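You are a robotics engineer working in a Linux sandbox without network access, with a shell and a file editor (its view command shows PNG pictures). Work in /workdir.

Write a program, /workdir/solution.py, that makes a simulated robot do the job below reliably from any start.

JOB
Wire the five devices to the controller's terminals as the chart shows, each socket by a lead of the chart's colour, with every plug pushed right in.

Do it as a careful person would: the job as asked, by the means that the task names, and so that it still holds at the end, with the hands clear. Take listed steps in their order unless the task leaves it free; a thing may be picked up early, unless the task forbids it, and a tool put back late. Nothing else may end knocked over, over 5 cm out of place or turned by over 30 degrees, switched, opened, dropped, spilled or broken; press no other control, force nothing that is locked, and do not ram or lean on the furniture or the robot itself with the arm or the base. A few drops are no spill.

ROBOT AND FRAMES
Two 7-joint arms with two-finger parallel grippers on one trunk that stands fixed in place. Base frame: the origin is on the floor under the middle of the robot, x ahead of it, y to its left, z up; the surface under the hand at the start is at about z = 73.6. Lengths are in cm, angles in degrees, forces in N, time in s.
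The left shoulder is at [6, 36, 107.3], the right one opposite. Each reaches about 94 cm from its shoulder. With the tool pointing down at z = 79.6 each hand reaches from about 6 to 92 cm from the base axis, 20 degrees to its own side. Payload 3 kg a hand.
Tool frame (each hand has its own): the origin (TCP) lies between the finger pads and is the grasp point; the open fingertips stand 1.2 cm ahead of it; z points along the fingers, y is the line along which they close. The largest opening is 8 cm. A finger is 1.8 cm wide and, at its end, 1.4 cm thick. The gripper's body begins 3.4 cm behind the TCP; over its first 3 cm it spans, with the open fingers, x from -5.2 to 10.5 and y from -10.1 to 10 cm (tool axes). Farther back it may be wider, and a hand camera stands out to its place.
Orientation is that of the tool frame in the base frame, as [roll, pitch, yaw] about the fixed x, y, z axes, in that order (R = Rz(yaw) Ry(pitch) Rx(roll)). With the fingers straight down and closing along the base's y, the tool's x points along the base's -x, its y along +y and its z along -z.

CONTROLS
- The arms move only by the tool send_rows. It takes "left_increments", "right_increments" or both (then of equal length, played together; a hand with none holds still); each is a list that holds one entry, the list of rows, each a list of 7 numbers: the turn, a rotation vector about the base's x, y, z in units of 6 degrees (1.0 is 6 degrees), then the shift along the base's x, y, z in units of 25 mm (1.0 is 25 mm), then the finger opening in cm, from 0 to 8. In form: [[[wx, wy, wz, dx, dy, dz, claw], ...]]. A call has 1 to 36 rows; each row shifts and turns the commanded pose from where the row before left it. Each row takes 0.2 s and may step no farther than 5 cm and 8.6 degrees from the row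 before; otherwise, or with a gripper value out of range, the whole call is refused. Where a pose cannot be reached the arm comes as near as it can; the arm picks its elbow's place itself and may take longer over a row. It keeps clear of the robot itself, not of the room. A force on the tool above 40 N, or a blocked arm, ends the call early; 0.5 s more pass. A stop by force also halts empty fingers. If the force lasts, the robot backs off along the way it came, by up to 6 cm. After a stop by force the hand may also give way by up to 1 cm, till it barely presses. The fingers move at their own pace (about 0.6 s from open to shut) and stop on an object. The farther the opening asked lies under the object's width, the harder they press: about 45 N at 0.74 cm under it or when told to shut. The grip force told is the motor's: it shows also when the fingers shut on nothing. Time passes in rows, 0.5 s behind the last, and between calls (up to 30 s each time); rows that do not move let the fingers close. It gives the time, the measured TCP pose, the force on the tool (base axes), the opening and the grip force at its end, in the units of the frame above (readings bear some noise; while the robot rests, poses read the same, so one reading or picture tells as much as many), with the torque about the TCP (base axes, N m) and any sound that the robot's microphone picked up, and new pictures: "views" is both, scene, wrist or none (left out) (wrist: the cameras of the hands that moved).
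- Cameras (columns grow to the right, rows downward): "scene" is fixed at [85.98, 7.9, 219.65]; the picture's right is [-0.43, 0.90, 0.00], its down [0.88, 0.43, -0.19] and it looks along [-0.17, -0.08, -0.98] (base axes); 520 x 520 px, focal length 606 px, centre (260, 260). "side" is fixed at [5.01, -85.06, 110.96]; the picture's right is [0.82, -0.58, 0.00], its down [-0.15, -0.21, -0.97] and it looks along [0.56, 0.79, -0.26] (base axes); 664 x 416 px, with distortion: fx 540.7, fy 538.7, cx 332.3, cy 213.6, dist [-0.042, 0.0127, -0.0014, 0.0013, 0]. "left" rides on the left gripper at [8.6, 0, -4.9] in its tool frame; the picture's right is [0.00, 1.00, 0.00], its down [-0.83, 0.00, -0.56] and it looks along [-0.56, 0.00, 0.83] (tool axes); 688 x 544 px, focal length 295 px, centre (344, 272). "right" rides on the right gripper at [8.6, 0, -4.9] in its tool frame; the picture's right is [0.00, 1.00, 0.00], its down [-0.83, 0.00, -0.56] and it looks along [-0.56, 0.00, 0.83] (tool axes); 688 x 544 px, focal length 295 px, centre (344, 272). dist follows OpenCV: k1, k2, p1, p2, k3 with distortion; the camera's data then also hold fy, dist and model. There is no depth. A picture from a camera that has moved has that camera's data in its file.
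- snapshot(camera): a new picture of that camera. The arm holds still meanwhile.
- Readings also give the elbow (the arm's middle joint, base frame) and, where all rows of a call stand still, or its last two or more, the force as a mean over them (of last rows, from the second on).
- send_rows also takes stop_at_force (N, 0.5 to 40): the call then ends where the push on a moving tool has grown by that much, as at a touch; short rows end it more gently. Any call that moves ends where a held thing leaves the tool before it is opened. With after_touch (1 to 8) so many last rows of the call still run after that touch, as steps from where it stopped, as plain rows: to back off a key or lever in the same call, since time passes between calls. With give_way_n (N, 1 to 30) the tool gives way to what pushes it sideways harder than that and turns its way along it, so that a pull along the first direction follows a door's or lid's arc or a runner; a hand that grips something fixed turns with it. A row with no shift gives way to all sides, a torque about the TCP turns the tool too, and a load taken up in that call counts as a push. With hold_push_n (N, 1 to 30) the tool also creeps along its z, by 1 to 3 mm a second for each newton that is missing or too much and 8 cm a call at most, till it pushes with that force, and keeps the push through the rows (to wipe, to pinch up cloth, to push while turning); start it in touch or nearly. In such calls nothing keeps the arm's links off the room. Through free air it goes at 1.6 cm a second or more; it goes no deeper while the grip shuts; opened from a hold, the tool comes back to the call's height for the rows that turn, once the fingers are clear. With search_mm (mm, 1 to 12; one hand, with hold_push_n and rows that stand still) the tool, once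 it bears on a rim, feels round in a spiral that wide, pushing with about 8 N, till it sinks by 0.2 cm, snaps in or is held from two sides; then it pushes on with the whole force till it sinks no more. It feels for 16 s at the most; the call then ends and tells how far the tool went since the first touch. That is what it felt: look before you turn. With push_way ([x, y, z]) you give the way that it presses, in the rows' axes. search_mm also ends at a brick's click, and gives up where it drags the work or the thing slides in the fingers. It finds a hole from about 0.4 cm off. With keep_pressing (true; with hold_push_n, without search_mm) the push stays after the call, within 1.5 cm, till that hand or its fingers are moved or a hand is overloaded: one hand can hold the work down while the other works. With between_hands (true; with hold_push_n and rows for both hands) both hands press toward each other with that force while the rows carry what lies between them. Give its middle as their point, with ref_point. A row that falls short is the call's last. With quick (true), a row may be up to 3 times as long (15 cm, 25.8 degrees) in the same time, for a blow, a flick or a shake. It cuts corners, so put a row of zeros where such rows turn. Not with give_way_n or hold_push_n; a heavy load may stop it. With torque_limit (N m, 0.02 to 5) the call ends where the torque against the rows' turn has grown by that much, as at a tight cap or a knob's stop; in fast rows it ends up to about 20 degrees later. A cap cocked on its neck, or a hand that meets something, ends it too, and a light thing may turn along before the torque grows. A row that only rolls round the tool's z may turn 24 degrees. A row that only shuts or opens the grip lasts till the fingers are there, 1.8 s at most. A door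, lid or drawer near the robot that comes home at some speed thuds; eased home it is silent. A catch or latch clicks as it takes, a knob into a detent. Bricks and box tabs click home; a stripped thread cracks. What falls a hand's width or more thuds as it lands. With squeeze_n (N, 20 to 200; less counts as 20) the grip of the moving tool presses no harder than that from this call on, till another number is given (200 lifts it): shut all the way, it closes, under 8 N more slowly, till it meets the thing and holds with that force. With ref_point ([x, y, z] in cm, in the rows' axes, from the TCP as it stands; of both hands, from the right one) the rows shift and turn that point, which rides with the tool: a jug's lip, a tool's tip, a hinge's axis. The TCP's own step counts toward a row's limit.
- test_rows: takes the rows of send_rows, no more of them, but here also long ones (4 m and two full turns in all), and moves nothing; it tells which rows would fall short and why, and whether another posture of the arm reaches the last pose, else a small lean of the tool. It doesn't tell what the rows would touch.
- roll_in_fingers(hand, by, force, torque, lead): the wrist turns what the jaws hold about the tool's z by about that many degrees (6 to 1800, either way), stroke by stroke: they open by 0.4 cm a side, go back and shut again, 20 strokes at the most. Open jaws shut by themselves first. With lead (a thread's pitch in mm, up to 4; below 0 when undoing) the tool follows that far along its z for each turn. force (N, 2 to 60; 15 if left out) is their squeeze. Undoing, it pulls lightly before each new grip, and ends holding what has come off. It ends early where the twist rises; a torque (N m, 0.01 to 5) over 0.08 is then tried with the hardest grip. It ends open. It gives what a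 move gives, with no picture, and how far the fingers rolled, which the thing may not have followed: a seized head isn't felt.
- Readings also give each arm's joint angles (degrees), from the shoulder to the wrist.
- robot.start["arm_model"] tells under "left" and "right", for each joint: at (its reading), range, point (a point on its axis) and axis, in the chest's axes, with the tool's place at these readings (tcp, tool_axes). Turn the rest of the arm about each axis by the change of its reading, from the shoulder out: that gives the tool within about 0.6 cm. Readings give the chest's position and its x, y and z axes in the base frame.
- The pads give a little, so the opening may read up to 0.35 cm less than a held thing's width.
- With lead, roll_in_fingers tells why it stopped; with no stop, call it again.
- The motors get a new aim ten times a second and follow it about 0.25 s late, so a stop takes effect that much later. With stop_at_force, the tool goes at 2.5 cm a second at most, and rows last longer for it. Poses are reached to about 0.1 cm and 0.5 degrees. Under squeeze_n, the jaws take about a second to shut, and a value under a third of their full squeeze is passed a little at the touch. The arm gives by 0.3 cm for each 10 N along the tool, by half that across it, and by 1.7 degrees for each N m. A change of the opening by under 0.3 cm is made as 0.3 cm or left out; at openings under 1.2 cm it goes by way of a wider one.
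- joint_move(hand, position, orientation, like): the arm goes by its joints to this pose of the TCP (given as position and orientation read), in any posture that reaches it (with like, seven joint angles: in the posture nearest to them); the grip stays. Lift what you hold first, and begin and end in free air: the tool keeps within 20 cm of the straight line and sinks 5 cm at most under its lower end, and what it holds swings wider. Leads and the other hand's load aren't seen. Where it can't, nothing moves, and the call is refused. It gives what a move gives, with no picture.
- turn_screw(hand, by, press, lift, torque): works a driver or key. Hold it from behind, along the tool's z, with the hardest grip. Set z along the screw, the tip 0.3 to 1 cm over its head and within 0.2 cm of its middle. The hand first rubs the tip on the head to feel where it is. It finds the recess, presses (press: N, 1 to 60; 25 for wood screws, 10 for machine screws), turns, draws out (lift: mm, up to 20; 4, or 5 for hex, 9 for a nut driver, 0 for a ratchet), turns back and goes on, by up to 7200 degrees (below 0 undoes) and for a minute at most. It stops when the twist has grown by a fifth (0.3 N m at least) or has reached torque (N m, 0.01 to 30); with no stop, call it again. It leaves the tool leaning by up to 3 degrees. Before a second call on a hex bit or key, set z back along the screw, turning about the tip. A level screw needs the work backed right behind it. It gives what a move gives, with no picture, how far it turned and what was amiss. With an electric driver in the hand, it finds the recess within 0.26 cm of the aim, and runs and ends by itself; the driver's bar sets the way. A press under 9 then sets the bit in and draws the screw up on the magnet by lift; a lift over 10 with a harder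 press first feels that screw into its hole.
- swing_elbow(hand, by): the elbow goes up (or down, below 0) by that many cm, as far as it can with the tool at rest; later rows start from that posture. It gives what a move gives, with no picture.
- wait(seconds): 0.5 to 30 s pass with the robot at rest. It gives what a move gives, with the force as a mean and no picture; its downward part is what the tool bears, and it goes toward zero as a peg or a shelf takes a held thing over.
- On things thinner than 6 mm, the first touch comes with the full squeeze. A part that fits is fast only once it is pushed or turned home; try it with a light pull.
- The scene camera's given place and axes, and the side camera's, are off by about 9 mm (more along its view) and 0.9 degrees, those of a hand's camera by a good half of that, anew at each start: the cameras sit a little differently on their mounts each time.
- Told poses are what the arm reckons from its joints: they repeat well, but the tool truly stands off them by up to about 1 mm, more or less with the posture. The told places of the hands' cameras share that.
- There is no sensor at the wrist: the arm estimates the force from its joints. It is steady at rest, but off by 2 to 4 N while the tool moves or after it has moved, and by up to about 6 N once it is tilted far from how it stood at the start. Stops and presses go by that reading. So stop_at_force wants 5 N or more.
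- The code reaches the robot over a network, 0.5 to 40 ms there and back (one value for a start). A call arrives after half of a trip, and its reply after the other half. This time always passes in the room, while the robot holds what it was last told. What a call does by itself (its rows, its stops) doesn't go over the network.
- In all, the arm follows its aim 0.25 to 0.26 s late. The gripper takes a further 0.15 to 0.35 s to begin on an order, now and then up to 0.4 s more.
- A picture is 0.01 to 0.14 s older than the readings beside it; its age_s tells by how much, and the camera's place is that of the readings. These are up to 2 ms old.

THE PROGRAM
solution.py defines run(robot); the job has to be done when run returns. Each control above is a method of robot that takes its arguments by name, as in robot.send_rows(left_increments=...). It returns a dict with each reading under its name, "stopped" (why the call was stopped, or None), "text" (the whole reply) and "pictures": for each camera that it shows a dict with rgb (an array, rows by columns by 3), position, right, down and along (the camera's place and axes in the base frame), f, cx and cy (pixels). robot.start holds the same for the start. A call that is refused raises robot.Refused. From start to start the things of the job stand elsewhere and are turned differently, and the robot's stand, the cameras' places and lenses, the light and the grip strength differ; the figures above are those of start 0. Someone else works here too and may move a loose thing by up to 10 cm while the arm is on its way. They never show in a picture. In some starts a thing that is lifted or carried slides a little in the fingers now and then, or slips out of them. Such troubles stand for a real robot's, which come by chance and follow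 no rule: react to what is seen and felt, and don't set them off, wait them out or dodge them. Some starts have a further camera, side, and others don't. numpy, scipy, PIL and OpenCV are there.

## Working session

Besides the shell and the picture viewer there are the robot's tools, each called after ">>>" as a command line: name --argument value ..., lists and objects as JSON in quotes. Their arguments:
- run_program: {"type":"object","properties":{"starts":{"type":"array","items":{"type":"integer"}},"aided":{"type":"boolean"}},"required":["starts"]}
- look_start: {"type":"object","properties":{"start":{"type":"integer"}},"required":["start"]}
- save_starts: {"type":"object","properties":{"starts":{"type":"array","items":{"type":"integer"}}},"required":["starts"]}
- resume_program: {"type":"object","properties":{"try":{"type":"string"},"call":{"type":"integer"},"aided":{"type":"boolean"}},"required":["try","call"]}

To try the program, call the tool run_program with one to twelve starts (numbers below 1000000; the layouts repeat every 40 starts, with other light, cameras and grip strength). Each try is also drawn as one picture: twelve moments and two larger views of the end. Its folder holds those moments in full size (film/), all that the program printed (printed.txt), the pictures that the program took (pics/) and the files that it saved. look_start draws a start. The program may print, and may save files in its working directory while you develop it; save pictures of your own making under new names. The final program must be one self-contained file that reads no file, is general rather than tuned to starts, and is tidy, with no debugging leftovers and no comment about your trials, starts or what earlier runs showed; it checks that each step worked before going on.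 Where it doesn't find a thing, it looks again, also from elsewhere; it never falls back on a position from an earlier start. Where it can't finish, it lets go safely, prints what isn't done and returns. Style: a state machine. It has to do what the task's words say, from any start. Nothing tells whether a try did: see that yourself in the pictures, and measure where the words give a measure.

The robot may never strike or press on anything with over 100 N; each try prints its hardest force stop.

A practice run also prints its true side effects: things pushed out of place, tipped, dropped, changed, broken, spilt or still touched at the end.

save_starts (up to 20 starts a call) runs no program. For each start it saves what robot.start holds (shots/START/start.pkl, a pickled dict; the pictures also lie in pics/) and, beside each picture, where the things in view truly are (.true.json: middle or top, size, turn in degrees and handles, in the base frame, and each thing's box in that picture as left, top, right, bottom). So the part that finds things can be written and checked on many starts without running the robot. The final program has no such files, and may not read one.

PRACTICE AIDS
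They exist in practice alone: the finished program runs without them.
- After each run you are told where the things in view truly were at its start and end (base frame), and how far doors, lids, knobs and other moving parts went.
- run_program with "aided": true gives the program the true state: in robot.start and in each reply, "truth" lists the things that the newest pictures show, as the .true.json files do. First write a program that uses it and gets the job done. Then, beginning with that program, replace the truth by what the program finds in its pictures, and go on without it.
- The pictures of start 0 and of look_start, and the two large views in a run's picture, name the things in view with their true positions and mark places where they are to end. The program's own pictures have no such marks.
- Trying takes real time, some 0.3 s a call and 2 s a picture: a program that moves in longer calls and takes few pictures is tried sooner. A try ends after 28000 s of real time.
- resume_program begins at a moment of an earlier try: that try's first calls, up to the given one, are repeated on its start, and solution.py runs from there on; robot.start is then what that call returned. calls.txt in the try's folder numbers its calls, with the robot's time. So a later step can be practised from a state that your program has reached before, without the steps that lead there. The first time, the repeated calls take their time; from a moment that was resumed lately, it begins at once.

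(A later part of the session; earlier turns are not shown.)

>>> run_program --starts '[28,29,30,31,32,33,34,35,36,37,38,39]'

```text
start 28: the program ran to its end; ended at 1441 s after 718 calls; force stops 0; side effects: none; picture: runs/037_start28/film.png
truly, at the start (base frame, cm): red patch lead middle [35.6, 22.8, 74.9]; red plug middle [38.9, 13.5, 75.2], turned 149.0 degrees; red plug middle [41.9, 15.1, 75.2], turned -153.0 degrees; red patch lead middle [73.7, 32.7, 74.9]; red plug middle [65.3, 25.7, 75.2], turned -38.0 degrees; red plug middle [72.0, 23.2, 75.2], turned -43.0 degrees; yellow patch lead middle [48.2, 27.6, 74.9]; yellow plug middle [46.8, 17.9, 75.2], turned 3.0 degrees; yellow plug middle [50.2, 17.7, 75.2], turned 168.0 degrees; yellow patch lead middle [38.3, -26.3, 74.9]; yellow plug middle [41.3, -16.4, 75.2], turned -44.0 degrees; yellow plug middle [43.3, -18.9, 75.2], turned -13.0 degrees; green patch lead middle [49.8, 37.1, 74.9]; green plug middle [51.2, 26.3, 75.2], turned 12.0 degrees; green plug middle [56.1, 30.3, 75.2], turned -144.0 degrees; green patch lead middle [47.6, -20.8, 74.9]
truly, at the end (base frame, cm): red patch lead middle [55.1, 11.0, 77.9]; red plug middle [63.8, 14.0, 84.6], turned -87.0 degrees; red plug middle [57.5, 13.7, 77.9], turned 101.0 degrees; red patch lead middle [53.3, 6.4, 81.0]; red plug middle [64.0, 10.3, 84.6], turned -118.0 degrees; red plug middle [58.0, -0.9, 77.9], turned -136.0 degrees; yellow patch lead middle [53.1, 0.8, 82.1]; yellow plug middle [64.3, 3.0, 84.6], turned -90.0 degrees; yellow plug middle [58.2, -4.6, 77.9], turned 93.0 degrees; yellow patch lead middle [55.7, 4.8, 77.9]; yellow plug middle [57.6, 10.0, 77.9], turned -87.0 degrees; yellow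 plug middle [64.1, 6.7, 84.6], turned 106.0 degrees; green patch lead middle [52.7, -6.1, 82.0]; green plug middle [64.6, -4.3, 84.6], turned -93.0 degrees; green plug middle [58.4, -8.2, 77.9], turned 93.0 degrees; green patch lead middle [55.1, -0.4, 78.0]
All ten leads are plugged in as the chart shows.

start 29: the program ran to its end; ended at 1675 s after 793 calls; force stops 1, the hardest at 40 N; side effects: none; picture: runs/037_start29/film.png
truly, at the start (base frame, cm): red patch lead middle [38.7, 21.0, 74.6]; red plug middle [43.4, 12.3, 74.8], turned -160.0 degrees; red plug middle [45.9, 14.5, 74.8], turned 16.0 degrees; red patch lead middle [60.3, 41.8, 74.5]; red plug middle [65.6, 32.7, 74.8], turned -152.0 degrees; red plug middle [69.7, 38.4, 74.8], turned -13.0 degrees; yellow patch lead middle [30.9, 21.9, 74.5]; yellow plug middle [35.9, 12.1, 74.8], turned 44.0 degrees; yellow plug middle [40.7, 19.4, 74.8], turned -130.0 degrees; yellow patch lead middle [35.1, -18.5, 74.5]; yellow plug middle [36.7, -8.6, 74.8], turned 5.0 degrees; yellow plug middle [39.0, -9.8, 74.8], turned 168.0 degrees; green patch lead middle [46.8, 32.3, 74.5]; green plug middle [43.5, 24.1, 74.8], turned -178.0 degrees; green plug middle [48.2, 21.7, 74.8], turned 155.0 degrees; green patch lead middle [48.7, -17.3, 74.5]
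truly, at the end (base frame, cm): red patch lead middle [46.0, 19.5, 78.1]; red plug middle [56.5, 22.1, 84.2], turned -82.0 degrees; red plug middle [50.2, 21.1, 77.5], turned -82.0 degrees; red patch lead middle [46.7, 13.2, 80.7]; red plug middle [57.1, 18.5, 84.2], turned -86.0 degrees; red plug middle [52.4, 6.6, 77.5], turned 99.0 degrees; yellow patch lead middle [47.3, 8.2, 81.1]; yellow plug middle [58.1, 11.2, 84.2], turned -85.0 degrees; yellow plug middle [52.9, 3.0, 77.5], turned 99.0 degrees; yellow patch lead middle [49.6, 12.0, 77.5]; yellow plug middle [50.7, 17.5, 77.5], turned -53.0 degrees; yellow plug middle [57.6, 14.8, 84.2], turned 101.0 degrees; green patch lead middle [48.7, 4.2, 81.0]; green plug middle [59.2, 3.9, 84.2], turned -83.0 degrees; green plug middle [53.5, -0.6, 77.5], turned 98.0 degrees; green patch lead middle [48.3, 8.7, 77.7]
All ten leads are plugged in as the chart shows.

start 30: the program ran to its end; ended at 1750 s after 829 calls; force stops 0; side effects: none; picture: runs/037_start30/film.png
truly, at the start (base frame, cm): red patch lead middle [49.7, 31.8, 74.9]; red plug middle [51.8, 22.1, 75.3], turned 96.0 degrees; red plug middle [55.0, 23.3, 75.3], turned 163.0 degrees; red patch lead middle [76.0, 53.1, 74.9]; red plug middle [74.6, 42.5, 75.3], turned 12.0 degrees; red plug middle [80.5, 44.4, 75.3], turned 12.0 degrees; yellow patch lead middle [60.0, 37.7, 75.1]; yellow plug middle [57.0, 28.7, 75.3], turned 154.0 degrees; yellow plug middle [62.2, 27.6, 75.3], turned 177.0 degrees; yellow patch lead middle [61.1, -3.4, 75.1]; yellow plug middle [55.9, 5.5, 75.3], turned -125.0 degrees; yellow plug middle [57.5, 2.4, 75.7], turned 19.0 degrees; green patch lead middle [56.1, 46.3, 74.9];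 green plug middle [53.4, 36.2, 75.3], turned -108.0 degrees; green plug middle [61.4, 37.0, 75.3], turned 168.0 degrees; green patch lead middle [53.1, -15.5, 74.9]
truly, at the end (base frame, cm): red patch lead middle [62.1, 23.8, 79.7]; red plug middle [69.7, 28.4, 85.0], turned -90.0 degrees; red plug middle [63.1, 28.1, 78.0], turned -172.0 degrees; red patch lead middle [59.2, 20.5, 81.0]; red plug middle [69.9, 24.6, 85.0], turned -93.0 degrees; red plug middle [63.9, 12.9, 78.1], turned 106.0 degrees; yellow patch lead middle [59.7, 10.7, 82.2]; yellow plug middle [70.3, 17.0, 85.0], turned -89.0 degrees; yellow plug middle [64.1, 9.1, 78.1], turned -88.0 degrees; yellow patch lead middle [62.1, 18.7, 80.3]; yellow plug middle [63.3, 24.3, 78.0], turned -86.0 degrees; yellow plug middle [70.1, 20.8, 85.0], turned -87.0 degrees; green patch lead middle [58.7, 6.5, 82.2]; green plug middle [70.6, 9.4, 85.0], turned -93.0 degrees; green plug middle [64.2, 5.3, 78.1], turned 110.0 degrees; green patch lead middle [60.4, 13.8, 78.2]
All ten leads are plugged in as the chart shows.

start 31: the program ran to its end; ended at 1643 s after 782 calls; force stops 0; side effects: none; picture: runs/037_start31/film.png
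truly, at the start (base frame, cm): red patch lead middle [52.0, 25.8, 73.5]; red plug middle [50.2, 16.5, 73.8], turned -9.0 degrees; red plug middle [53.5, 15.8, 73.8], turned 3.0 degrees; red patch lead middle [65.4, 42.5, 73.6]; red plug middle [70.0, 33.3, 73.9], turned -147.0 degrees; red plug middle [72.8, 36.2, 73.9], turned -142.0 degrees; yellow patch lead middle [46.5, 28.9, 73.5]; yellow plug middle [41.2, 20.3, 73.8], turned 143.0 degrees; yellow plug middle [46.0, 18.5, 73.8], turned 163.0 degrees; yellow patch lead middle [48.1, -21.6, 73.5]; yellow plug middle [41.9, -14.3, 73.8], turned 13.0 degrees; yellow plug middle [47.6, -11.1, 73.8], turned -4.0 degrees; green patch lead middle [54.2, 41.7, 73.5]; green plug middle [53.1, 32.5, 73.8], turned 15.0 degrees; green plug middle [57.7, 31.5, 73.8], turned 161.0 degrees; green patch lead middle [60.5, -20.3, 73.5]
truly, at the end (base frame, cm): red patch lead middle [58.7, 17.8, 78.5]; red plug middle [65.1, 23.9, 83.6], turned -85.0 degrees; red plug middle [58.6, 23.1, 76.6], turned -172.0 degrees; red patch lead middle [55.1, 15.0, 79.7]; red plug middle [65.6, 20.2, 83.6], turned -83.0 degrees; red plug middle [60.4, 8.1, 76.6], turned 97.0 degrees; yellow patch lead middle [55.4, 9.7, 80.5]; yellow plug middle [66.5, 12.7, 83.6], turned -81.0 degrees; yellow plug middle [60.9, 4.4, 76.6], turned -83.0 degrees; yellow patch lead middle [55.4, 14.6, 77.1]; yellow plug middle [59.1, 19.4, 76.6], turned -79.0 degrees; yellow plug middle [66.0, 16.4, 83.5], turned 93.0 degrees; green patch lead middle [55.7, 1.6, 80.8]; green plug middle [67.4, 5.2, 83.5], turned -89.0 degrees; green plug middle [61.4, 0.6, 76.6], turned 104.0 degrees; green patch lead middle [56.7, 8.6, 76.9]
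All ten leads are plugged in as the chart shows.

start 32: the program ran to its end; ended at 1934 s after 931 calls; force stops 0; side effects: none; picture: runs/037_start32/film.png
truly, at the start (base frame, cm): red patch lead middle [47.4, 25.9, 75.0]; red plug middle [44.8, 17.4, 74.7], turned 138.0 degrees; red plug middle [46.1, 15.6, 74.7], turned -17.0 degrees; red patch lead middle [63.9, 45.1, 74.4]; red plug middle [61.6, 35.5, 74.7], turned 124.0 degrees; red plug middle [65.0, 35.2, 74.7], turned 92.0 degrees; yellow patch lead middle [34.3, 27.0, 74.4]; yellow plug middle [32.7, 16.4, 74.7], turned 19.0 degrees; yellow plug middle [42.1, 19.5, 74.7], turned -161.0 degrees; yellow patch lead middle [40.5, -5.9, 74.4]; yellow plug middle [37.8, 2.1, 74.7], turned -90.0 degrees; yellow plug middle [40.2, 4.5, 74.7], turned -155.0 degrees; green patch lead middle [40.9, 38.4, 74.4]; green plug middle [45.1, 29.3, 74.7], turned 178.0 degrees; green plug middle [47.9, 31.3, 74.7], turned 38.0 degrees; green patch lead middle [44.5, -18.1, 74.4]
truly, at the end (base frame, cm): red patch lead middle [48.0, 24.6, 77.8]; red plug middle [51.1, 26.0, 77.4], turned 92.0 degrees; red plug middle [57.7, 25.9, 84.3], turned 88.0 degrees; red patch lead middle [46.7, 18.3, 80.1]; red plug middle [57.6, 22.1, 84.3], turned -111.0 degrees; red plug middle [50.9, 11.0, 77.4], turned -98.0 degrees; yellow patch lead middle [46.3, 13.7, 81.3]; yellow plug middle [57.5, 14.6, 84.3], turned -96.0 degrees; yellow plug middle [50.8, 7.3, 77.4], turned 90.0 degrees; yellow patch lead middle [46.6, 20.4, 78.5]; yellow plug middle [51.1, 22.2, 77.4], turned 59.0 degrees; yellow plug middle [57.5, 18.4, 84.3], turned 82.0 degrees; green patch lead middle [45.3, 4.6,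 81.7]; green plug middle [57.3, 7.1, 84.3], turned -105.0 degrees; green plug middle [50.7, 3.5, 77.4], turned 93.0 degrees; green patch lead middle [46.6, 14.1, 78.3]
All ten leads are plugged in as the chart shows.

start 33: the program ran to its end; ended at 1494 s after 717 calls; force stops 0; side effects: none; picture: runs/037_start33/film.png
truly, at the start (base frame, cm): red patch lead middle [42.5, 22.2, 75.1]; red plug middle [47.3, 13.6, 75.2], turned -150.0 degrees; red plug middle [49.8, 15.8, 75.1], turned -139.0 degrees; red patch lead middle [56.4, 43.0, 74.8]; red plug middle [60.0, 32.5, 75.1], turned -168.0 degrees; red plug middle [64.4, 38.8, 75.1], turned -144.0 degrees; yellow patch lead middle [35.4, 26.5, 74.8]; yellow plug middle [38.7, 16.1, 75.1], turned 44.0 degrees; yellow plug middle [43.9, 21.7, 75.1], turned 39.0 degrees; yellow patch lead middle [48.5, -18.7, 74.8]; yellow plug middle [49.5, -8.9, 75.1], turned 157.0 degrees; yellow plug middle [52.8, -9.9, 75.1], turned 157.0 degrees; green patch lead middle [47.3, 36.8, 74.8]; green plug middle [45.6, 27.2, 75.1], turned 177.0 degrees; green plug middle [50.2, 27.1, 75.1], turned -179.0 degrees; green patch lead middle [42.9, -27.0, 74.9]
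truly, at the end (base frame, cm): red patch lead middle [47.8, 18.3, 81.3]; red plug middle [58.6, 22.1, 84.4], turned -81.0 degrees; red plug middle [52.4, 21.1, 77.8], turned -68.0 degrees; red patch lead middle [49.1, 12.8, 81.1]; red plug middle [59.2, 18.6, 84.4], turned -81.0 degrees; red plug middle [54.8, 6.8, 77.8], turned 101.0 degrees; yellow patch lead middle [49.8, 8.7, 81.3]; yellow plug middle [60.4, 11.4, 84.4], turned -83.0 degrees; yellow plug middle [55.5, 3.2, 77.8], turned 64.0 degrees; yellow patch lead middle [51.2, 12.3, 79.7]; yellow plug middle [53.0, 17.5, 77.8], turned -78.0 degrees; yellow plug middle [59.8, 15.0, 84.4], turned 98.0 degrees; green patch lead middle [50.3, 0.6, 82.2]; green plug middle [61.7, 4.3, 84.4], turned -84.0 degrees; green plug middle [56.1, -0.3, 77.8], turned 104.0 degrees; green patch lead middle [52.2, 6.7, 78.0]
All ten leads are plugged in as the chart shows.

start 34: the program ran to its end; ended at 1731 s after 838 calls; force stops 0; side effects: none; picture: runs/037_start34/film.png
truly, at the start (base frame, cm): red patch lead middle [49.1, 12.6, 74.8]; red plug middle [38.7, 9.8, 75.0], turned -53.0 degrees; red plug middle [46.2, 2.0, 75.0], turned -33.0 degrees; red patch lead middle [72.8, 29.4, 74.6]; red plug middle [71.9, 17.4, 75.0], turned 18.0 degrees; red plug middle [79.8, 23.6, 75.0], turned -154.0 degrees; yellow patch lead middle [52.8, 19.5, 74.6]; yellow plug middle [49.7, 10.0, 75.0], turned 161.0 degrees; yellow plug middle [53.2, 9.5, 75.0], turned 161.0 degrees; yellow patch lead middle [51.0, -22.2, 75.3]; yellow plug middle [51.3, -12.2, 75.0], turned -176.0 degrees; yellow plug middle [53.3, -13.1, 75.0], turned 167.0 degrees; green patch lead middle [60.4, 31.4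, 74.7]; green plug middle [55.9, 22.1, 75.0], turned 157.0 degrees; green plug middle [59.1, 21.8, 75.0], turned 177.0 degrees; green patch lead middle [46.1, -31.4, 74.9]
truly, at the end (base frame, cm): red patch lead middle [55.2, 8.3, 77.8]; red plug middle [64.1, 9.4, 84.6], turned -84.0 degrees; red plug middle [57.7, 10.6, 77.7], turned 88.0 degrees; red patch lead middle [51.9, 3.9, 80.8]; red plug middle [63.4, 5.8, 84.6], turned -104.0 degrees; red plug middle [54.9, -4.1, 77.7], turned 78.0 degrees; yellow patch lead middle [53.5, 2.3, 77.7]; yellow plug middle [62.7, 2.1, 84.6], turned -109.0 degrees; yellow plug middle [57.0, 7.0, 77.7], turned 83.0 degrees; yellow patch lead middle [50.4, -1.4, 82.1]; yellow plug middle [62.0, -1.6, 84.6], turned 79.0 degrees; yellow plug middle [54.2, -7.8, 77.7], turned 80.0 degrees; green patch lead middle [51.9, -3.2, 77.9]; green plug middle [61.3, -5.3, 84.6], turned -102.0 degrees; green plug middle [56.3, 3.3, 77.7], turned 85.0 degrees; green patch lead middle [49.3, -12.0, 80.9]
All ten leads are plugged in as the chart shows.

start 35: the program ran to its end; ended at 2037 s after 962 calls; force stops 0; side effects: none; picture: runs/037_start35/film.png
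truly, at the start (base frame, cm): red patch lead middle [36.5, 43.3, 73.4]; red plug middle [34.1, 33.9, 73.7], turned 171.0 degrees; red plug middle [38.2, 33.5, 73.7], turned 71.0 degrees; red patch lead middle [63.6, 49.9, 73.6]; red plug middle [67.6, 40.9, 73.7], turned 101.0 degrees; red plug middle [69.1, 42.7, 74.0], turned -40.0 degrees; yellow patch lead middle [43.4, 29.8, 73.4]; yellow plug middle [41.5, 20.1, 73.7], turned 148.0 degrees; yellow plug middle [44.9, 20.1, 73.7], turned 167.0 degrees; yellow patch lead middle [40.1, -19.0, 73.4]; yellow plug middle [41.8, -9.3, 73.7], turned -15.0 degrees; yellow plug middle [45.0, -10.5, 73.7], turned -14.0 degrees; green patch lead middle [47.0, 37.6, 73.5]; green plug middle [51.9, 29.5, 73.8], turned -154.0 degrees; green plug middle [49.3, 28.5, 73.7], turned -155.0 degrees; green patch lead middle [53.6, -14.5, 73.4]
truly, at the end (base frame, cm): red patch lead middle [53.4, 25.6, 76.7]; red plug middle [62.7, 28.8, 82.9], turned -85.0 degrees; red plug middle [56.5, 28.1, 76.3], turned 92.0 degrees; red patch lead middle [52.6, 20.6, 79.9]; red plug middle [57.9, 14.0, 76.3], turned -87.0 degrees; red plug middle [63.0, 25.2, 82.9], turned 99.0 degrees; yellow patch lead middle [54.9, 19.3, 76.5]; yellow plug middle [63.4, 21.7, 82.9], turned -83.0 degrees; yellow plug middle [56.9, 24.6, 76.3], turned 96.0 degrees; yellow patch lead middle [53.0, 15.8, 79.9]; yellow plug middle [58.3, 10.4, 76.3], turned -85.0 degrees; yellow plug middle [63.7, 18.1, 82.9], turned -79.0 degrees; green patch lead middle [55.2, 11.6, 80.4]; green plug middle [64.5, 11.0, 82.9], turned -84.0 degrees; green plug middle [58.6, 6.9, 76.3], turned 97.0 degrees; green patch lead middle [53.6, 15.7, 76.5]
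All ten leads are plugged in as the chart shows.

start 36: the program ran to its end; ended at 1487 s after 733 calls; force stops 0; side effects: none; picture: runs/037_start36/film.png
truly, at the start (base frame, cm): red patch lead middle [52.6, 31.7, 74.0]; red plug middle [50.4, 23.9, 74.3], turned -27.0 degrees; red plug middle [53.3, 22.0, 74.3], turned 144.0 degrees; red patch lead middle [76.1, 47.0, 74.0]; red plug middle [74.8, 36.7, 74.3], turned 14.0 degrees; red plug middle [81.2, 38.4, 74.3], turned 23.0 degrees; yellow patch lead middle [61.1, 37.9, 74.0]; yellow plug middle [54.4, 30.7, 74.3], turned -31.0 degrees; yellow plug middle [57.2, 28.8, 74.3], turned 139.0 degrees; yellow patch lead middle [51.9, -26.9, 74.0]; yellow plug middle [45.9, -19.9, 74.3], turned -147.0 degrees; yellow plug middle [50.5, -16.3, 74.3], turned 130.0 degrees; green patch lead middle [61.6, 48.8, 74.0]; green plug middle [55.5, 40.6, 74.3], turned 149.0 degrees; green plug middle [61.9, 38.8, 74.3], turned -98.0 degrees; green patch lead middle [51.7, -12.0, 74.0]
truly, at the end (base frame, cm): red patch lead middle [64.4, 20.3, 79.0]; red plug middle [70.5, 25.8, 83.4], turned -103.0 degrees; red plug middle [64.4, 25.7, 76.9], turned 110.0 degrees; red patch lead middle [60.0, 18.7, 79.7]; red plug middle [70.6, 22.2, 83.4], turned -88.0 degrees; red plug middle [64.6, 11.5, 76.9], turned 88.0 degrees; yellow patch lead middle [59.8, 17.9, 77.4]; yellow plug middle [70.7, 18.7, 83.4], turned -102.0 degrees; yellow plug middle [64.4, 22.1, 76.9], turned 97.0 degrees; yellow patch lead middle [59.8, 13.4, 80.4]; yellow plug middle [64.7, 7.9, 76.9], turned 92.0 degrees; yellow plug middle [70.7, 15.1, 83.4], turned 87.0 degrees; green patch lead middle [59.1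, 5.9, 81.1]; green plug middle [70.8, 8.0, 83.4], turned -96.0 degrees; green plug middle [64.7, 4.3, 76.9], turned 95.0 degrees; green patch lead middle [61.7, 11.8, 77.2]
All ten leads are plugged in as the chart shows.

start 37: the program ran to its end; ended at 1388 s after 673 calls; force stops 0; side effects: none; picture: runs/037_start37/film.png
truly, at the start (base frame, cm): red patch lead middle [48.0, 15.9, 73.6]; red plug middle [41.9, 8.8, 73.9], turned -27.0 degrees; red plug middle [44.5, 6.6, 73.9], turned 106.0 degrees; red patch lead middle [73.9, 29.1, 73.6]; red plug middle [66.8, 22.0, 73.9], turned 144.0 degrees; red plug middle [70.1, 20.2, 73.9], turned -34.0 degrees; yellow patch lead middle [52.9, 24.9, 73.6]; yellow plug middle [52.6, 15.0, 73.9], turned 22.0 degrees; yellow plug middle [56.0, 15.5, 73.9], turned -175.0 degrees; yellow patch lead middle [33.3, -32.8, 73.5]; yellow plug middle [37.3, -23.8, 73.9], turned -35.0 degrees; yellow plug middle [40.1, -25.7, 73.9], turned -34.0 degrees; green patch lead middle [48.0, 31.8, 73.6]; green plug middle [41.2, 24.8, 73.9], turned 140.0 degrees; green plug middle [43.3, 23.1, 73.9], turned 138.0 degrees; green patch lead middle [45.5, -19.6, 73.6]
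truly, at the end (base frame, cm): red patch lead middle [54.6, 13.1, 76.8]; red plug middle [63.9, 14.7, 83.1], turned -88.0 degrees; red plug middle [57.7, 14.9, 76.5], turned 97.0 degrees; red patch lead middle [53.0, 8.2, 79.3]; red plug middle [63.8, 11.2, 83.0], turned -91.0 degrees; red plug middle [57.2, 0.7, 76.5], turned -90.0 degrees; yellow patch lead middle [55.3, 6.4, 76.6]; yellow plug middle [63.6, 7.6, 83.1], turned -86.0 degrees; yellow plug middle [57.6, 11.4, 76.5], turned 91.0 degrees; yellow patch lead middle [52.4, 3.0, 80.3]; yellow plug middle [57.1, -2.8, 76.5], turned -92.0 degrees; yellow plug middle [63.5, 4.1, 83.0], turned 83.0 degrees; green patch lead middle [51.5, -5.6, 80.8]; green plug middle [63.3, -3.1, 83.0], turned -96.0 degrees; green plug middle [57.0, -6.4, 76.5], turned 90.0 degrees; green patch lead middle [53.9, 1.0, 76.8]
All ten leads are plugged in as the chart shows.

start 38: the program ran to its end; ended at 2100 s after 1002 calls; force stops 0; side effects: none; picture: runs/037_start38/film.png
truly, at the start (base frame, cm): red patch lead middle [40.7, 25.6, 73.4]; red plug middle [45.9, 16.7, 73.7], turned -152.0 degrees; red plug middle [48.7, 20.2, 73.7], turned 45.0 degrees; red patch lead middle [78.5, 47.7, 73.4]; red plug middle [73.6, 39.1, 73.7], turned 72.0 degrees; red plug middle [76.8, 37.9, 73.7], turned 103.0 degrees; yellow patch lead middle [51.3, 23.6, 73.4]; yellow plug middle [54.1, 15.1, 73.7], turned 15.0 degrees; yellow plug middle [57.5, 15.6, 73.7], turned -176.0 degrees; yellow patch lead middle [54.2, -26.9, 73.4]; yellow plug middle [49.6, -18.1, 73.7], turned 178.0 degrees; yellow plug middle [52.9, -17.1, 73.7], turned 161.0 degrees; green patch lead middle [47.4, 34.7,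 73.5]; green plug middle [56.0, 30.3, 73.8], turned 42.0 degrees; green plug middle [54.8, 28.5, 73.7], turned 57.0 degrees; green patch lead middle [59.6, -16.8, 73.4]
truly, at the end (base frame, cm): red patch lead middle [56.8, 19.8, 76.5]; red plug middle [64.5, 24.3, 83.3], turned -76.0 degrees; red plug middle [58.2, 22.9, 76.4], turned -79.0 degrees; red patch lead middle [55.6, 15.0, 79.3]; red plug middle [65.4, 20.6, 83.3], turned -79.0 degrees; red plug middle [61.5, 8.3, 76.5], turned 94.0 degrees; yellow patch lead middle [59.5, 11.7, 78.2]; yellow plug middle [66.2, 17.0, 83.3], turned -88.0 degrees; yellow plug middle [59.0, 19.2, 76.4], turned 108.0 degrees; yellow patch lead middle [56.4, 9.2, 80.5]; yellow plug middle [62.3, 4.6, 76.4], turned -78.0 degrees; yellow plug middle [67.0, 13.3, 83.3], turned 95.0 degrees; green patch lead middle [57.8, 4.7, 80.5]; green plug middle [68.6, 6.1, 83.3], turned -78.0 degrees; green plug middle [63.1, 1.0, 76.4], turned -78.0 degrees; green patch lead middle [58.1, 8.4, 76.4]
All ten leads are plugged in as the chart shows.

start 39: the program ran to its end; ended at 1607 s after 777 calls; force stops 0; side effects: none; picture: runs/037_start39/film.png
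truly, at the start (base frame, cm): red patch lead middle [44.5, 13.1, 75.1]; red plug middle [46.9, 3.7, 75.3], turned 45.0 degrees; red plug middle [50.0, 5.1, 75.3], turned 27.0 degrees; red patch lead middle [67.5, 34.0, 75.0]; red plug middle [71.6, 25.0, 75.3], turned 172.0 degrees; red plug middle [74.4, 26.9, 75.3], turned 64.0 degrees; yellow patch lead middle [49.6, 22.3, 75.0]; yellow plug middle [48.5, 12.5, 75.3], turned 160.0 degrees; yellow plug middle [51.9, 12.7, 75.3], turned 171.0 degrees; yellow patch lead middle [58.8, -28.3, 75.1]; yellow plug middle [55.7, -19.1, 75.3], turned -174.0 degrees; yellow plug middle [59.0, -18.4, 75.3], turned -174.0 degrees; green patch lead middle [36.4, 18.8, 75.0]; green plug middle [40.7, 9.9, 75.3], turned 149.0 degrees; green plug middle [43.4, 11.9, 75.3], turned 79.0 degrees; green patch lead middle [42.7, -27.8, 75.2]
truly, at the end (base frame, cm): red patch lead middle [52.9, 8.3, 77.9]; red plug middle [61.1, 12.4, 84.6], turned -80.0 degrees; red plug middle [54.9, 11.2, 77.9], turned -80.0 degrees; red patch lead middle [51.9, 3.4, 80.9]; red plug middle [61.8, 8.9, 84.6], turned -79.0 degrees; red plug middle [57.7, -3.0, 78.0], turned 99.0 degrees; yellow patch lead middle [54.1, 2.1, 77.9]; yellow plug middle [62.4, 5.3, 84.6], turned -85.0 degrees; yellow plug middle [55.6, 7.7, 78.0], turned 103.0 degrees; yellow patch lead middle [52.6, -1.7, 81.4]; yellow plug middle [58.3, -6.5, 78.0], turned -81.0 degrees; yellow plug middle [63.1, 1.8, 84.6], turned 92.0 degrees; green patch lead middle [53.2, -9.2, 82.2]; green plug middle [64.5, -5.4, 84.6], turned -88.0 degrees; green plug middle [59.0, -10.1, 77.9], turned 105.0 degrees; green patch lead middle [53.7, -2.8, 78.3]
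All ten leads are plugged in as the chart shows.
```

```bash
cd /workdir; cmp solution.py runs/037_start28/solution.py && echo same; ls runs/037_start28; ls runs/037_start28/pics | tail -8; head -5 runs/037_start29/calls.txt; grep -v "send_rows$\|snapshot$\|test_rows$\|joint_move$" runs/037_start29/calls.txt | cut -c1-160 | head; python3 - <<'E'
import glob,cv2,numpy as np
for part,starts in enumerate((range(28,32),range(32,36),range(36,40))):
    rows=[]
    for s in starts:
        P=sorted(glob.glob('runs/037_start%d/pics/*.png'%s),key=lambda f:int(f.split('/')[-1].split('_')[0]))
        ims=[]
        for f in (P[-4],P[-2]):
            im=np.ascontiguousarray(cv2.imread(f)[::-1,::-1][0:440,90:600]); cv2.putText(im,str(s),(5,430),0,1,(255,0,255),2); ims.append(im)
        rows.append(np.hstack(ims))
    cv2.imwrite('tmp/end%d.png'%part,np.vstack([np.hstack(rows[:2]),np.hstack(rows[2:])]))
E
```

```text
same
calls.txt
film
film.png
pics
printed.txt
solution.py
771_left.json
771_left.png
773_left.json
773_left.png
776_right.json
776_right.png
778_right.json
778_right.png
1 1.9 s send_rows
2 3.5 s send_rows
3 3.5 s snapshot
4 3.5 s snapshot
5 8.4 s send_rows
```

View /workdir/runs/037_start29/film.png

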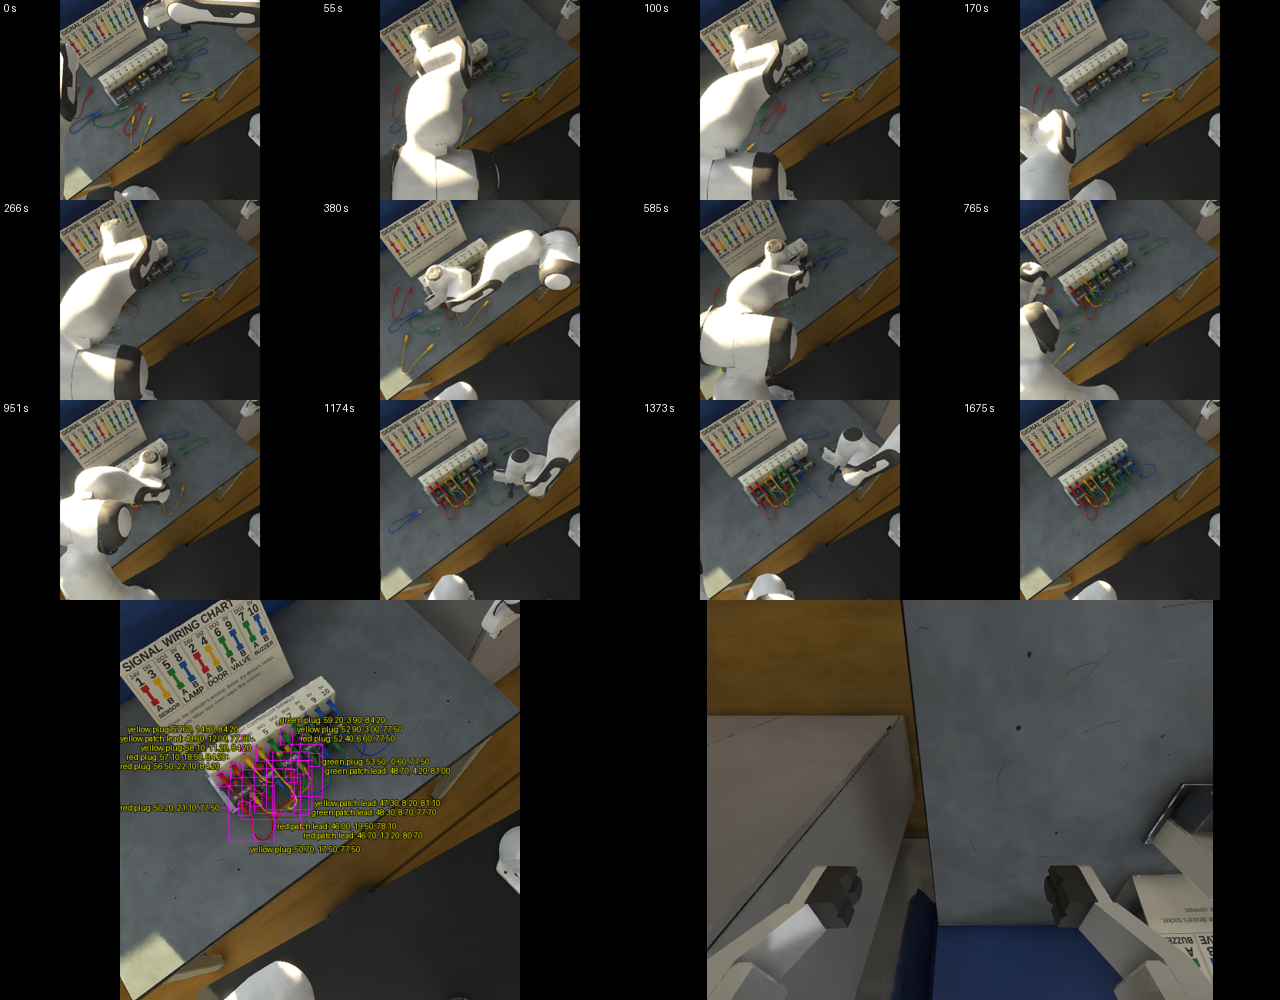

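View /workdir/tmp/end0.png

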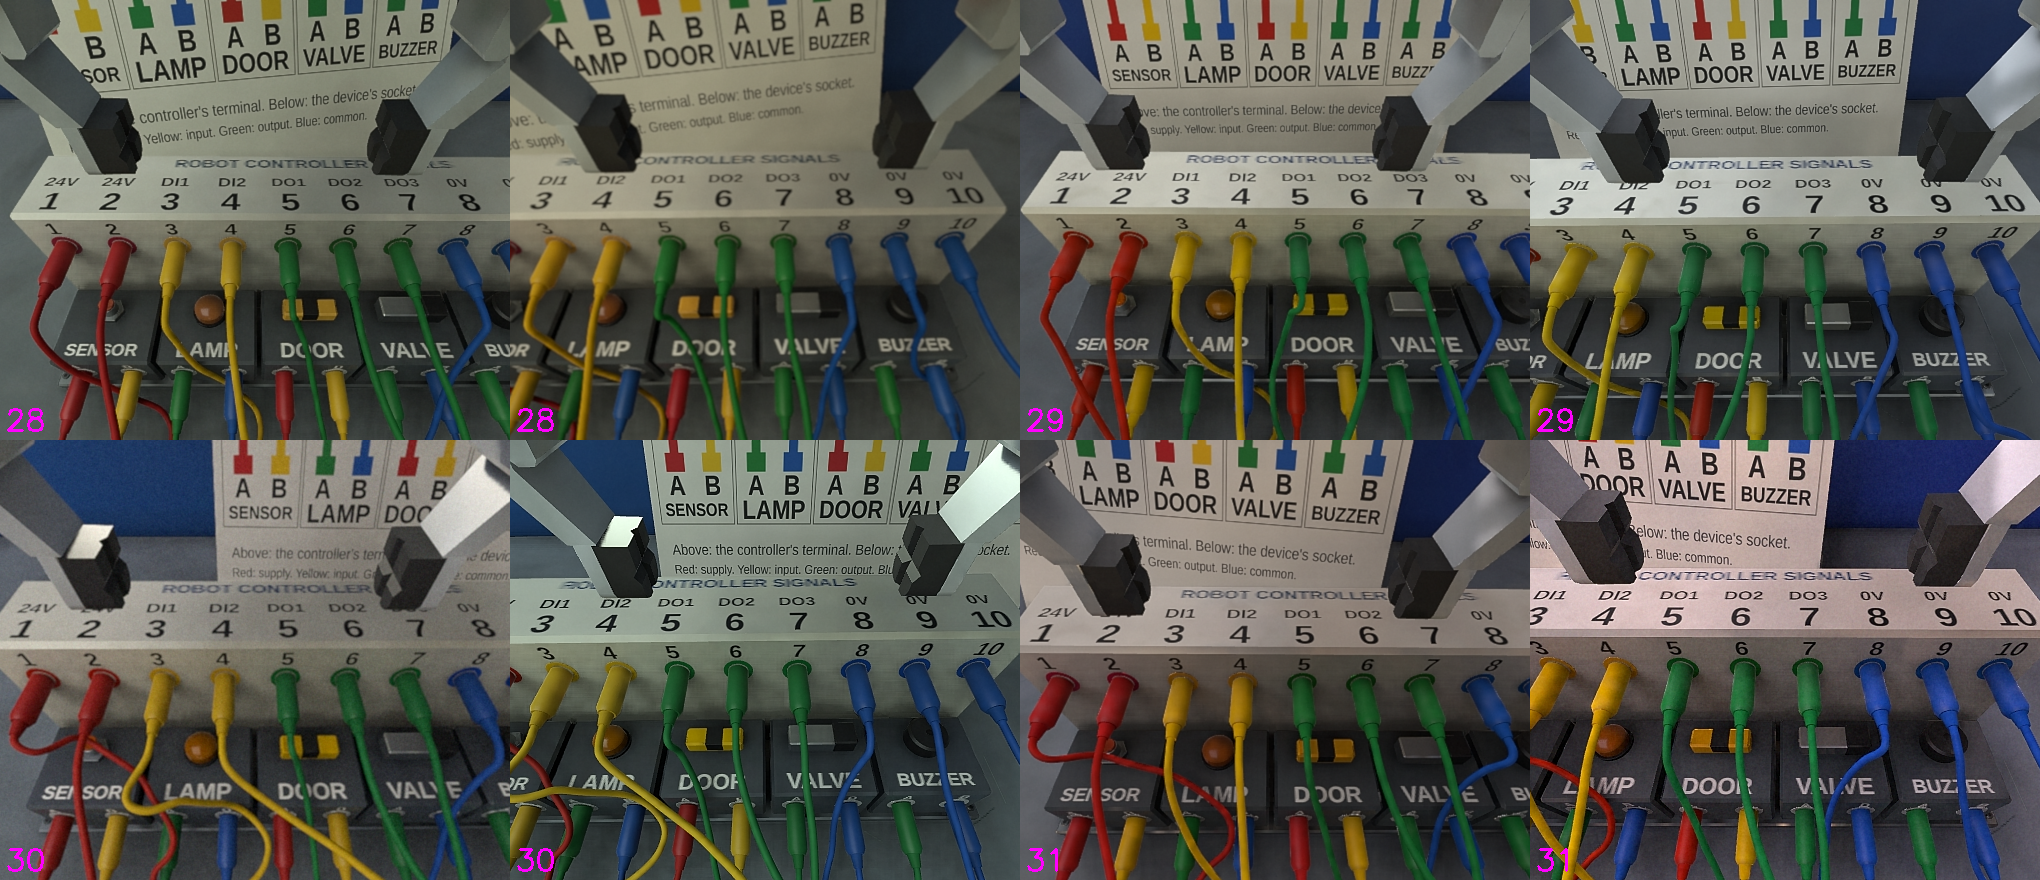

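```bash
cd /workdir && python3 - <<'E'
import glob,cv2,numpy as np
from scipy.optimize import least_squares
T={28:"63.8 14.0 84.6 57.5 13.7 77.9 64.0 10.3 84.6 58.0 -0.9 77.9 64.3 3.0 84.6 58.2 -4.6 77.9 57.6 10.0 77.9 64.1 6.7 84.6 64.6 -4.3 84.6 58.4 -8.2 77.9",
29:"56.5 22.1 84.2 50.2 21.1 77.5 57.1 18.5 84.2 52.4 6.6 77.5 58.1 11.2 84.2 52.9 3.0 77.5 50.7 17.5 77.5 57.6 14.8 84.2 59.2 3.9 84.2 53.5 -0.6 77.5",
30:"69.7 28.4 85.0 63.1 28.1 78.0 69.9 24.6 85.0 63.9 12.9 78.1 70.3 17.0 85.0 64.1 9.1 78.1 63.3 24.3 78.0 70.1 20.8 85.0 70.6 9.4 85.0 64.2 5.3 78.1",
31:"65.1 23.9 83.6 58.6 23.1 76.6 65.6 20.2 83.6 60.4 8.1 76.6 66.5 12.7 83.6 60.9 4.4 76.6 59.1 19.4 76.6 66.0 16.4 83.5 67.4 5.2 83.5 61.4 0.6 76.6",
32:"51.1 26.0 77.4 57.7 25.9 84.3 57.6 22.1 84.3 50.9 11.0 77.4 57.5 14.6 84.3 50.8 7.3 77.4 51.1 22.2 77.4 57.5 18.4 84.3 57.3 7.1 84.3 50.7 3.5 77.4",
33:"58.6 22.1 84.4 52.4 21.1 77.8 59.2 18.6 84.4 54.8 6.8 77.8 60.4 11.4 84.4 55.5 3.2 77.8 53.0 17.5 77.8 59.8 15.0 84.4 61.7 4.3 84.4 56.1 -0.3 77.8",
34:"64.1 9.4 84.6 57.7 10.6 77.7 63.4 5.8 84.6 54.9 -4.1 77.7 62.7 2.1 84.6 57.0 7.0 77.7 62.0 -1.6 84.6 54.2 -7.8 77.7 61.3 -5.3 84.6 56.3 3.3 77.7",
35:"62.7 28.8 82.9 56.5 28.1 76.3 57.9 14.0 76.3 63.0 25.2 82.9 63.4 21.7 82.9 56.9 24.6 76.3 58.3 10.4 76.3 63.7 18.1 82.9 64.5 11.0 82.9 58.6 6.9 76.3",
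36:"70.5 25.8 83.4 64.4 25.7 76.9 70.6 22.2 83.4 64.6 11.5 76.9 70.7 18.7 83.4 64.4 22.1 76.9 64.7 7.9 76.9 70.7 15.1 83.4 70.8 8.0 83.4 64.7 4.3 76.9",
37:"63.9 14.7 83.1 57.7 14.9 76.5 63.8 11.2 83.0 57.2 0.7 76.5 63.6 7.6 83.1 57.6 11.4 76.5 57.1 -2.8 76.5 63.5 4.1 83.0 63.3 -3.1 83.0 57.0 -6.4 76.5",
38:"64.5 24.3 83.3 58.2 22.9 76.4 65.4 20.6 83.3 61.5 8.3 76.5 66.2 17.0 83.3 59.0 19.2 76.4 62.3 4.6 76.4 67.0 13.3 83.3 68.6 6.1 83.3 63.1 1.0 76.4",
39:"61.1 12.4 84.6 54.9 11.2 77.9 61.8 8.9 84.6 57.7 -3.0 78.0 62.4 5.3 84.6 55.6 7.7 78.0 58.3 -6.5 78.0 63.1 1.8 84.6 64.5 -5.4 84.6 59.0 -10.1 77.9"}
for s,t in T.items():
    P=np.array(t.split(),float).reshape(5,2,3); P=np.array([p[np.argsort(p[:,2])] for p in P])
    pitch=np.linalg.norm(P[1,1]-P[0,1]); I=np.round(np.linalg.norm(P-P[0],axis=2)/pitch).astype(int)
    M=np.array([[[(0,6.43)[r]-1.6,(4.5-I[k,r])*3.7,(3.3,10.11)[r]] for r in (0,1)] for k in range(5)])
    def e(v):
        c,n=np.cos(v[3]),np.sin(v[3]); return ((P-v[:3])@np.array([[c,-n,0],[n,c,0],[0,0,1]])-v[4]*M).ravel()
    r=e(least_squares(e,[60,0,74,0,1]).x).reshape(10,3)
    print(s,' '.join('%s%s-%d'%('SLDVB'[a//2],'AB'[a%2],b+1) for a,b in I),'depth off by at most %.2f'%np.abs(r[:,0]).max())
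rows=[];ch=[]
for s in T:
    P=sorted(glob.glob('runs/037_start%d/pics/*.png'%s),key=lambda f:int(f.split('/')[-1].split('_')[0]))
    im=np.ascontiguousarray(cv2.imread(P[-1])[::-1,::-1][130:544,60:520]); cv2.putText(im,str(s),(5,400),0,1,(255,0,255),2); rows.append(im)
    im=cv2.imread(sorted(glob.glob('runs/037_start%d/film/*.png'%s))[-1]); im=cv2.resize(im,(500,500)); cv2.putText(im,str(s),(5,490),0,1,(255,0,255),2); ch.append(im)
for n,L in (('loops',rows),('charts',ch)): cv2.imwrite('tmp/%s.png'%n,np.vstack([np.hstack(L[k:k+4]) for k in (0,4,8)]))
E
```

```text
28 SA-1 DA-2 DB-4 SB-3 VA-6 depth off by at most 0.07
29 SA-1 DA-2 DB-4 SB-3 VA-6 depth off by at most 0.06
30 SA-1 DA-2 DB-4 SB-3 VA-6 depth off by at most 0.05
31 SA-1 DA-2 DB-4 SB-3 VA-6 depth off by at most 0.05
32 SA-1 DA-2 DB-4 SB-3 VA-6 depth off by at most 0.06
33 SA-1 DA-2 DB-4 SB-3 VA-6 depth off by at most 0.05
34 SA-1 DA-2 SB-3 DB-4 LA-5 depth off by at most 0.02
35 SA-1 DA-2 SB-3 DB-4 VA-6 depth off by at most 0.05
36 SA-1 DA-2 SB-3 DB-4 VA-6 depth off by at most 0.04
37 SA-1 DA-2 SB-3 DB-4 VA-6 depth off by at most 0.04
38 SA-1 DA-2 SB-3 DB-4 VA-6 depth off by at most 0.04
39 SA-1 DA-2 SB-3 DB-4 VA-6 depth off by at most 0.06
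```

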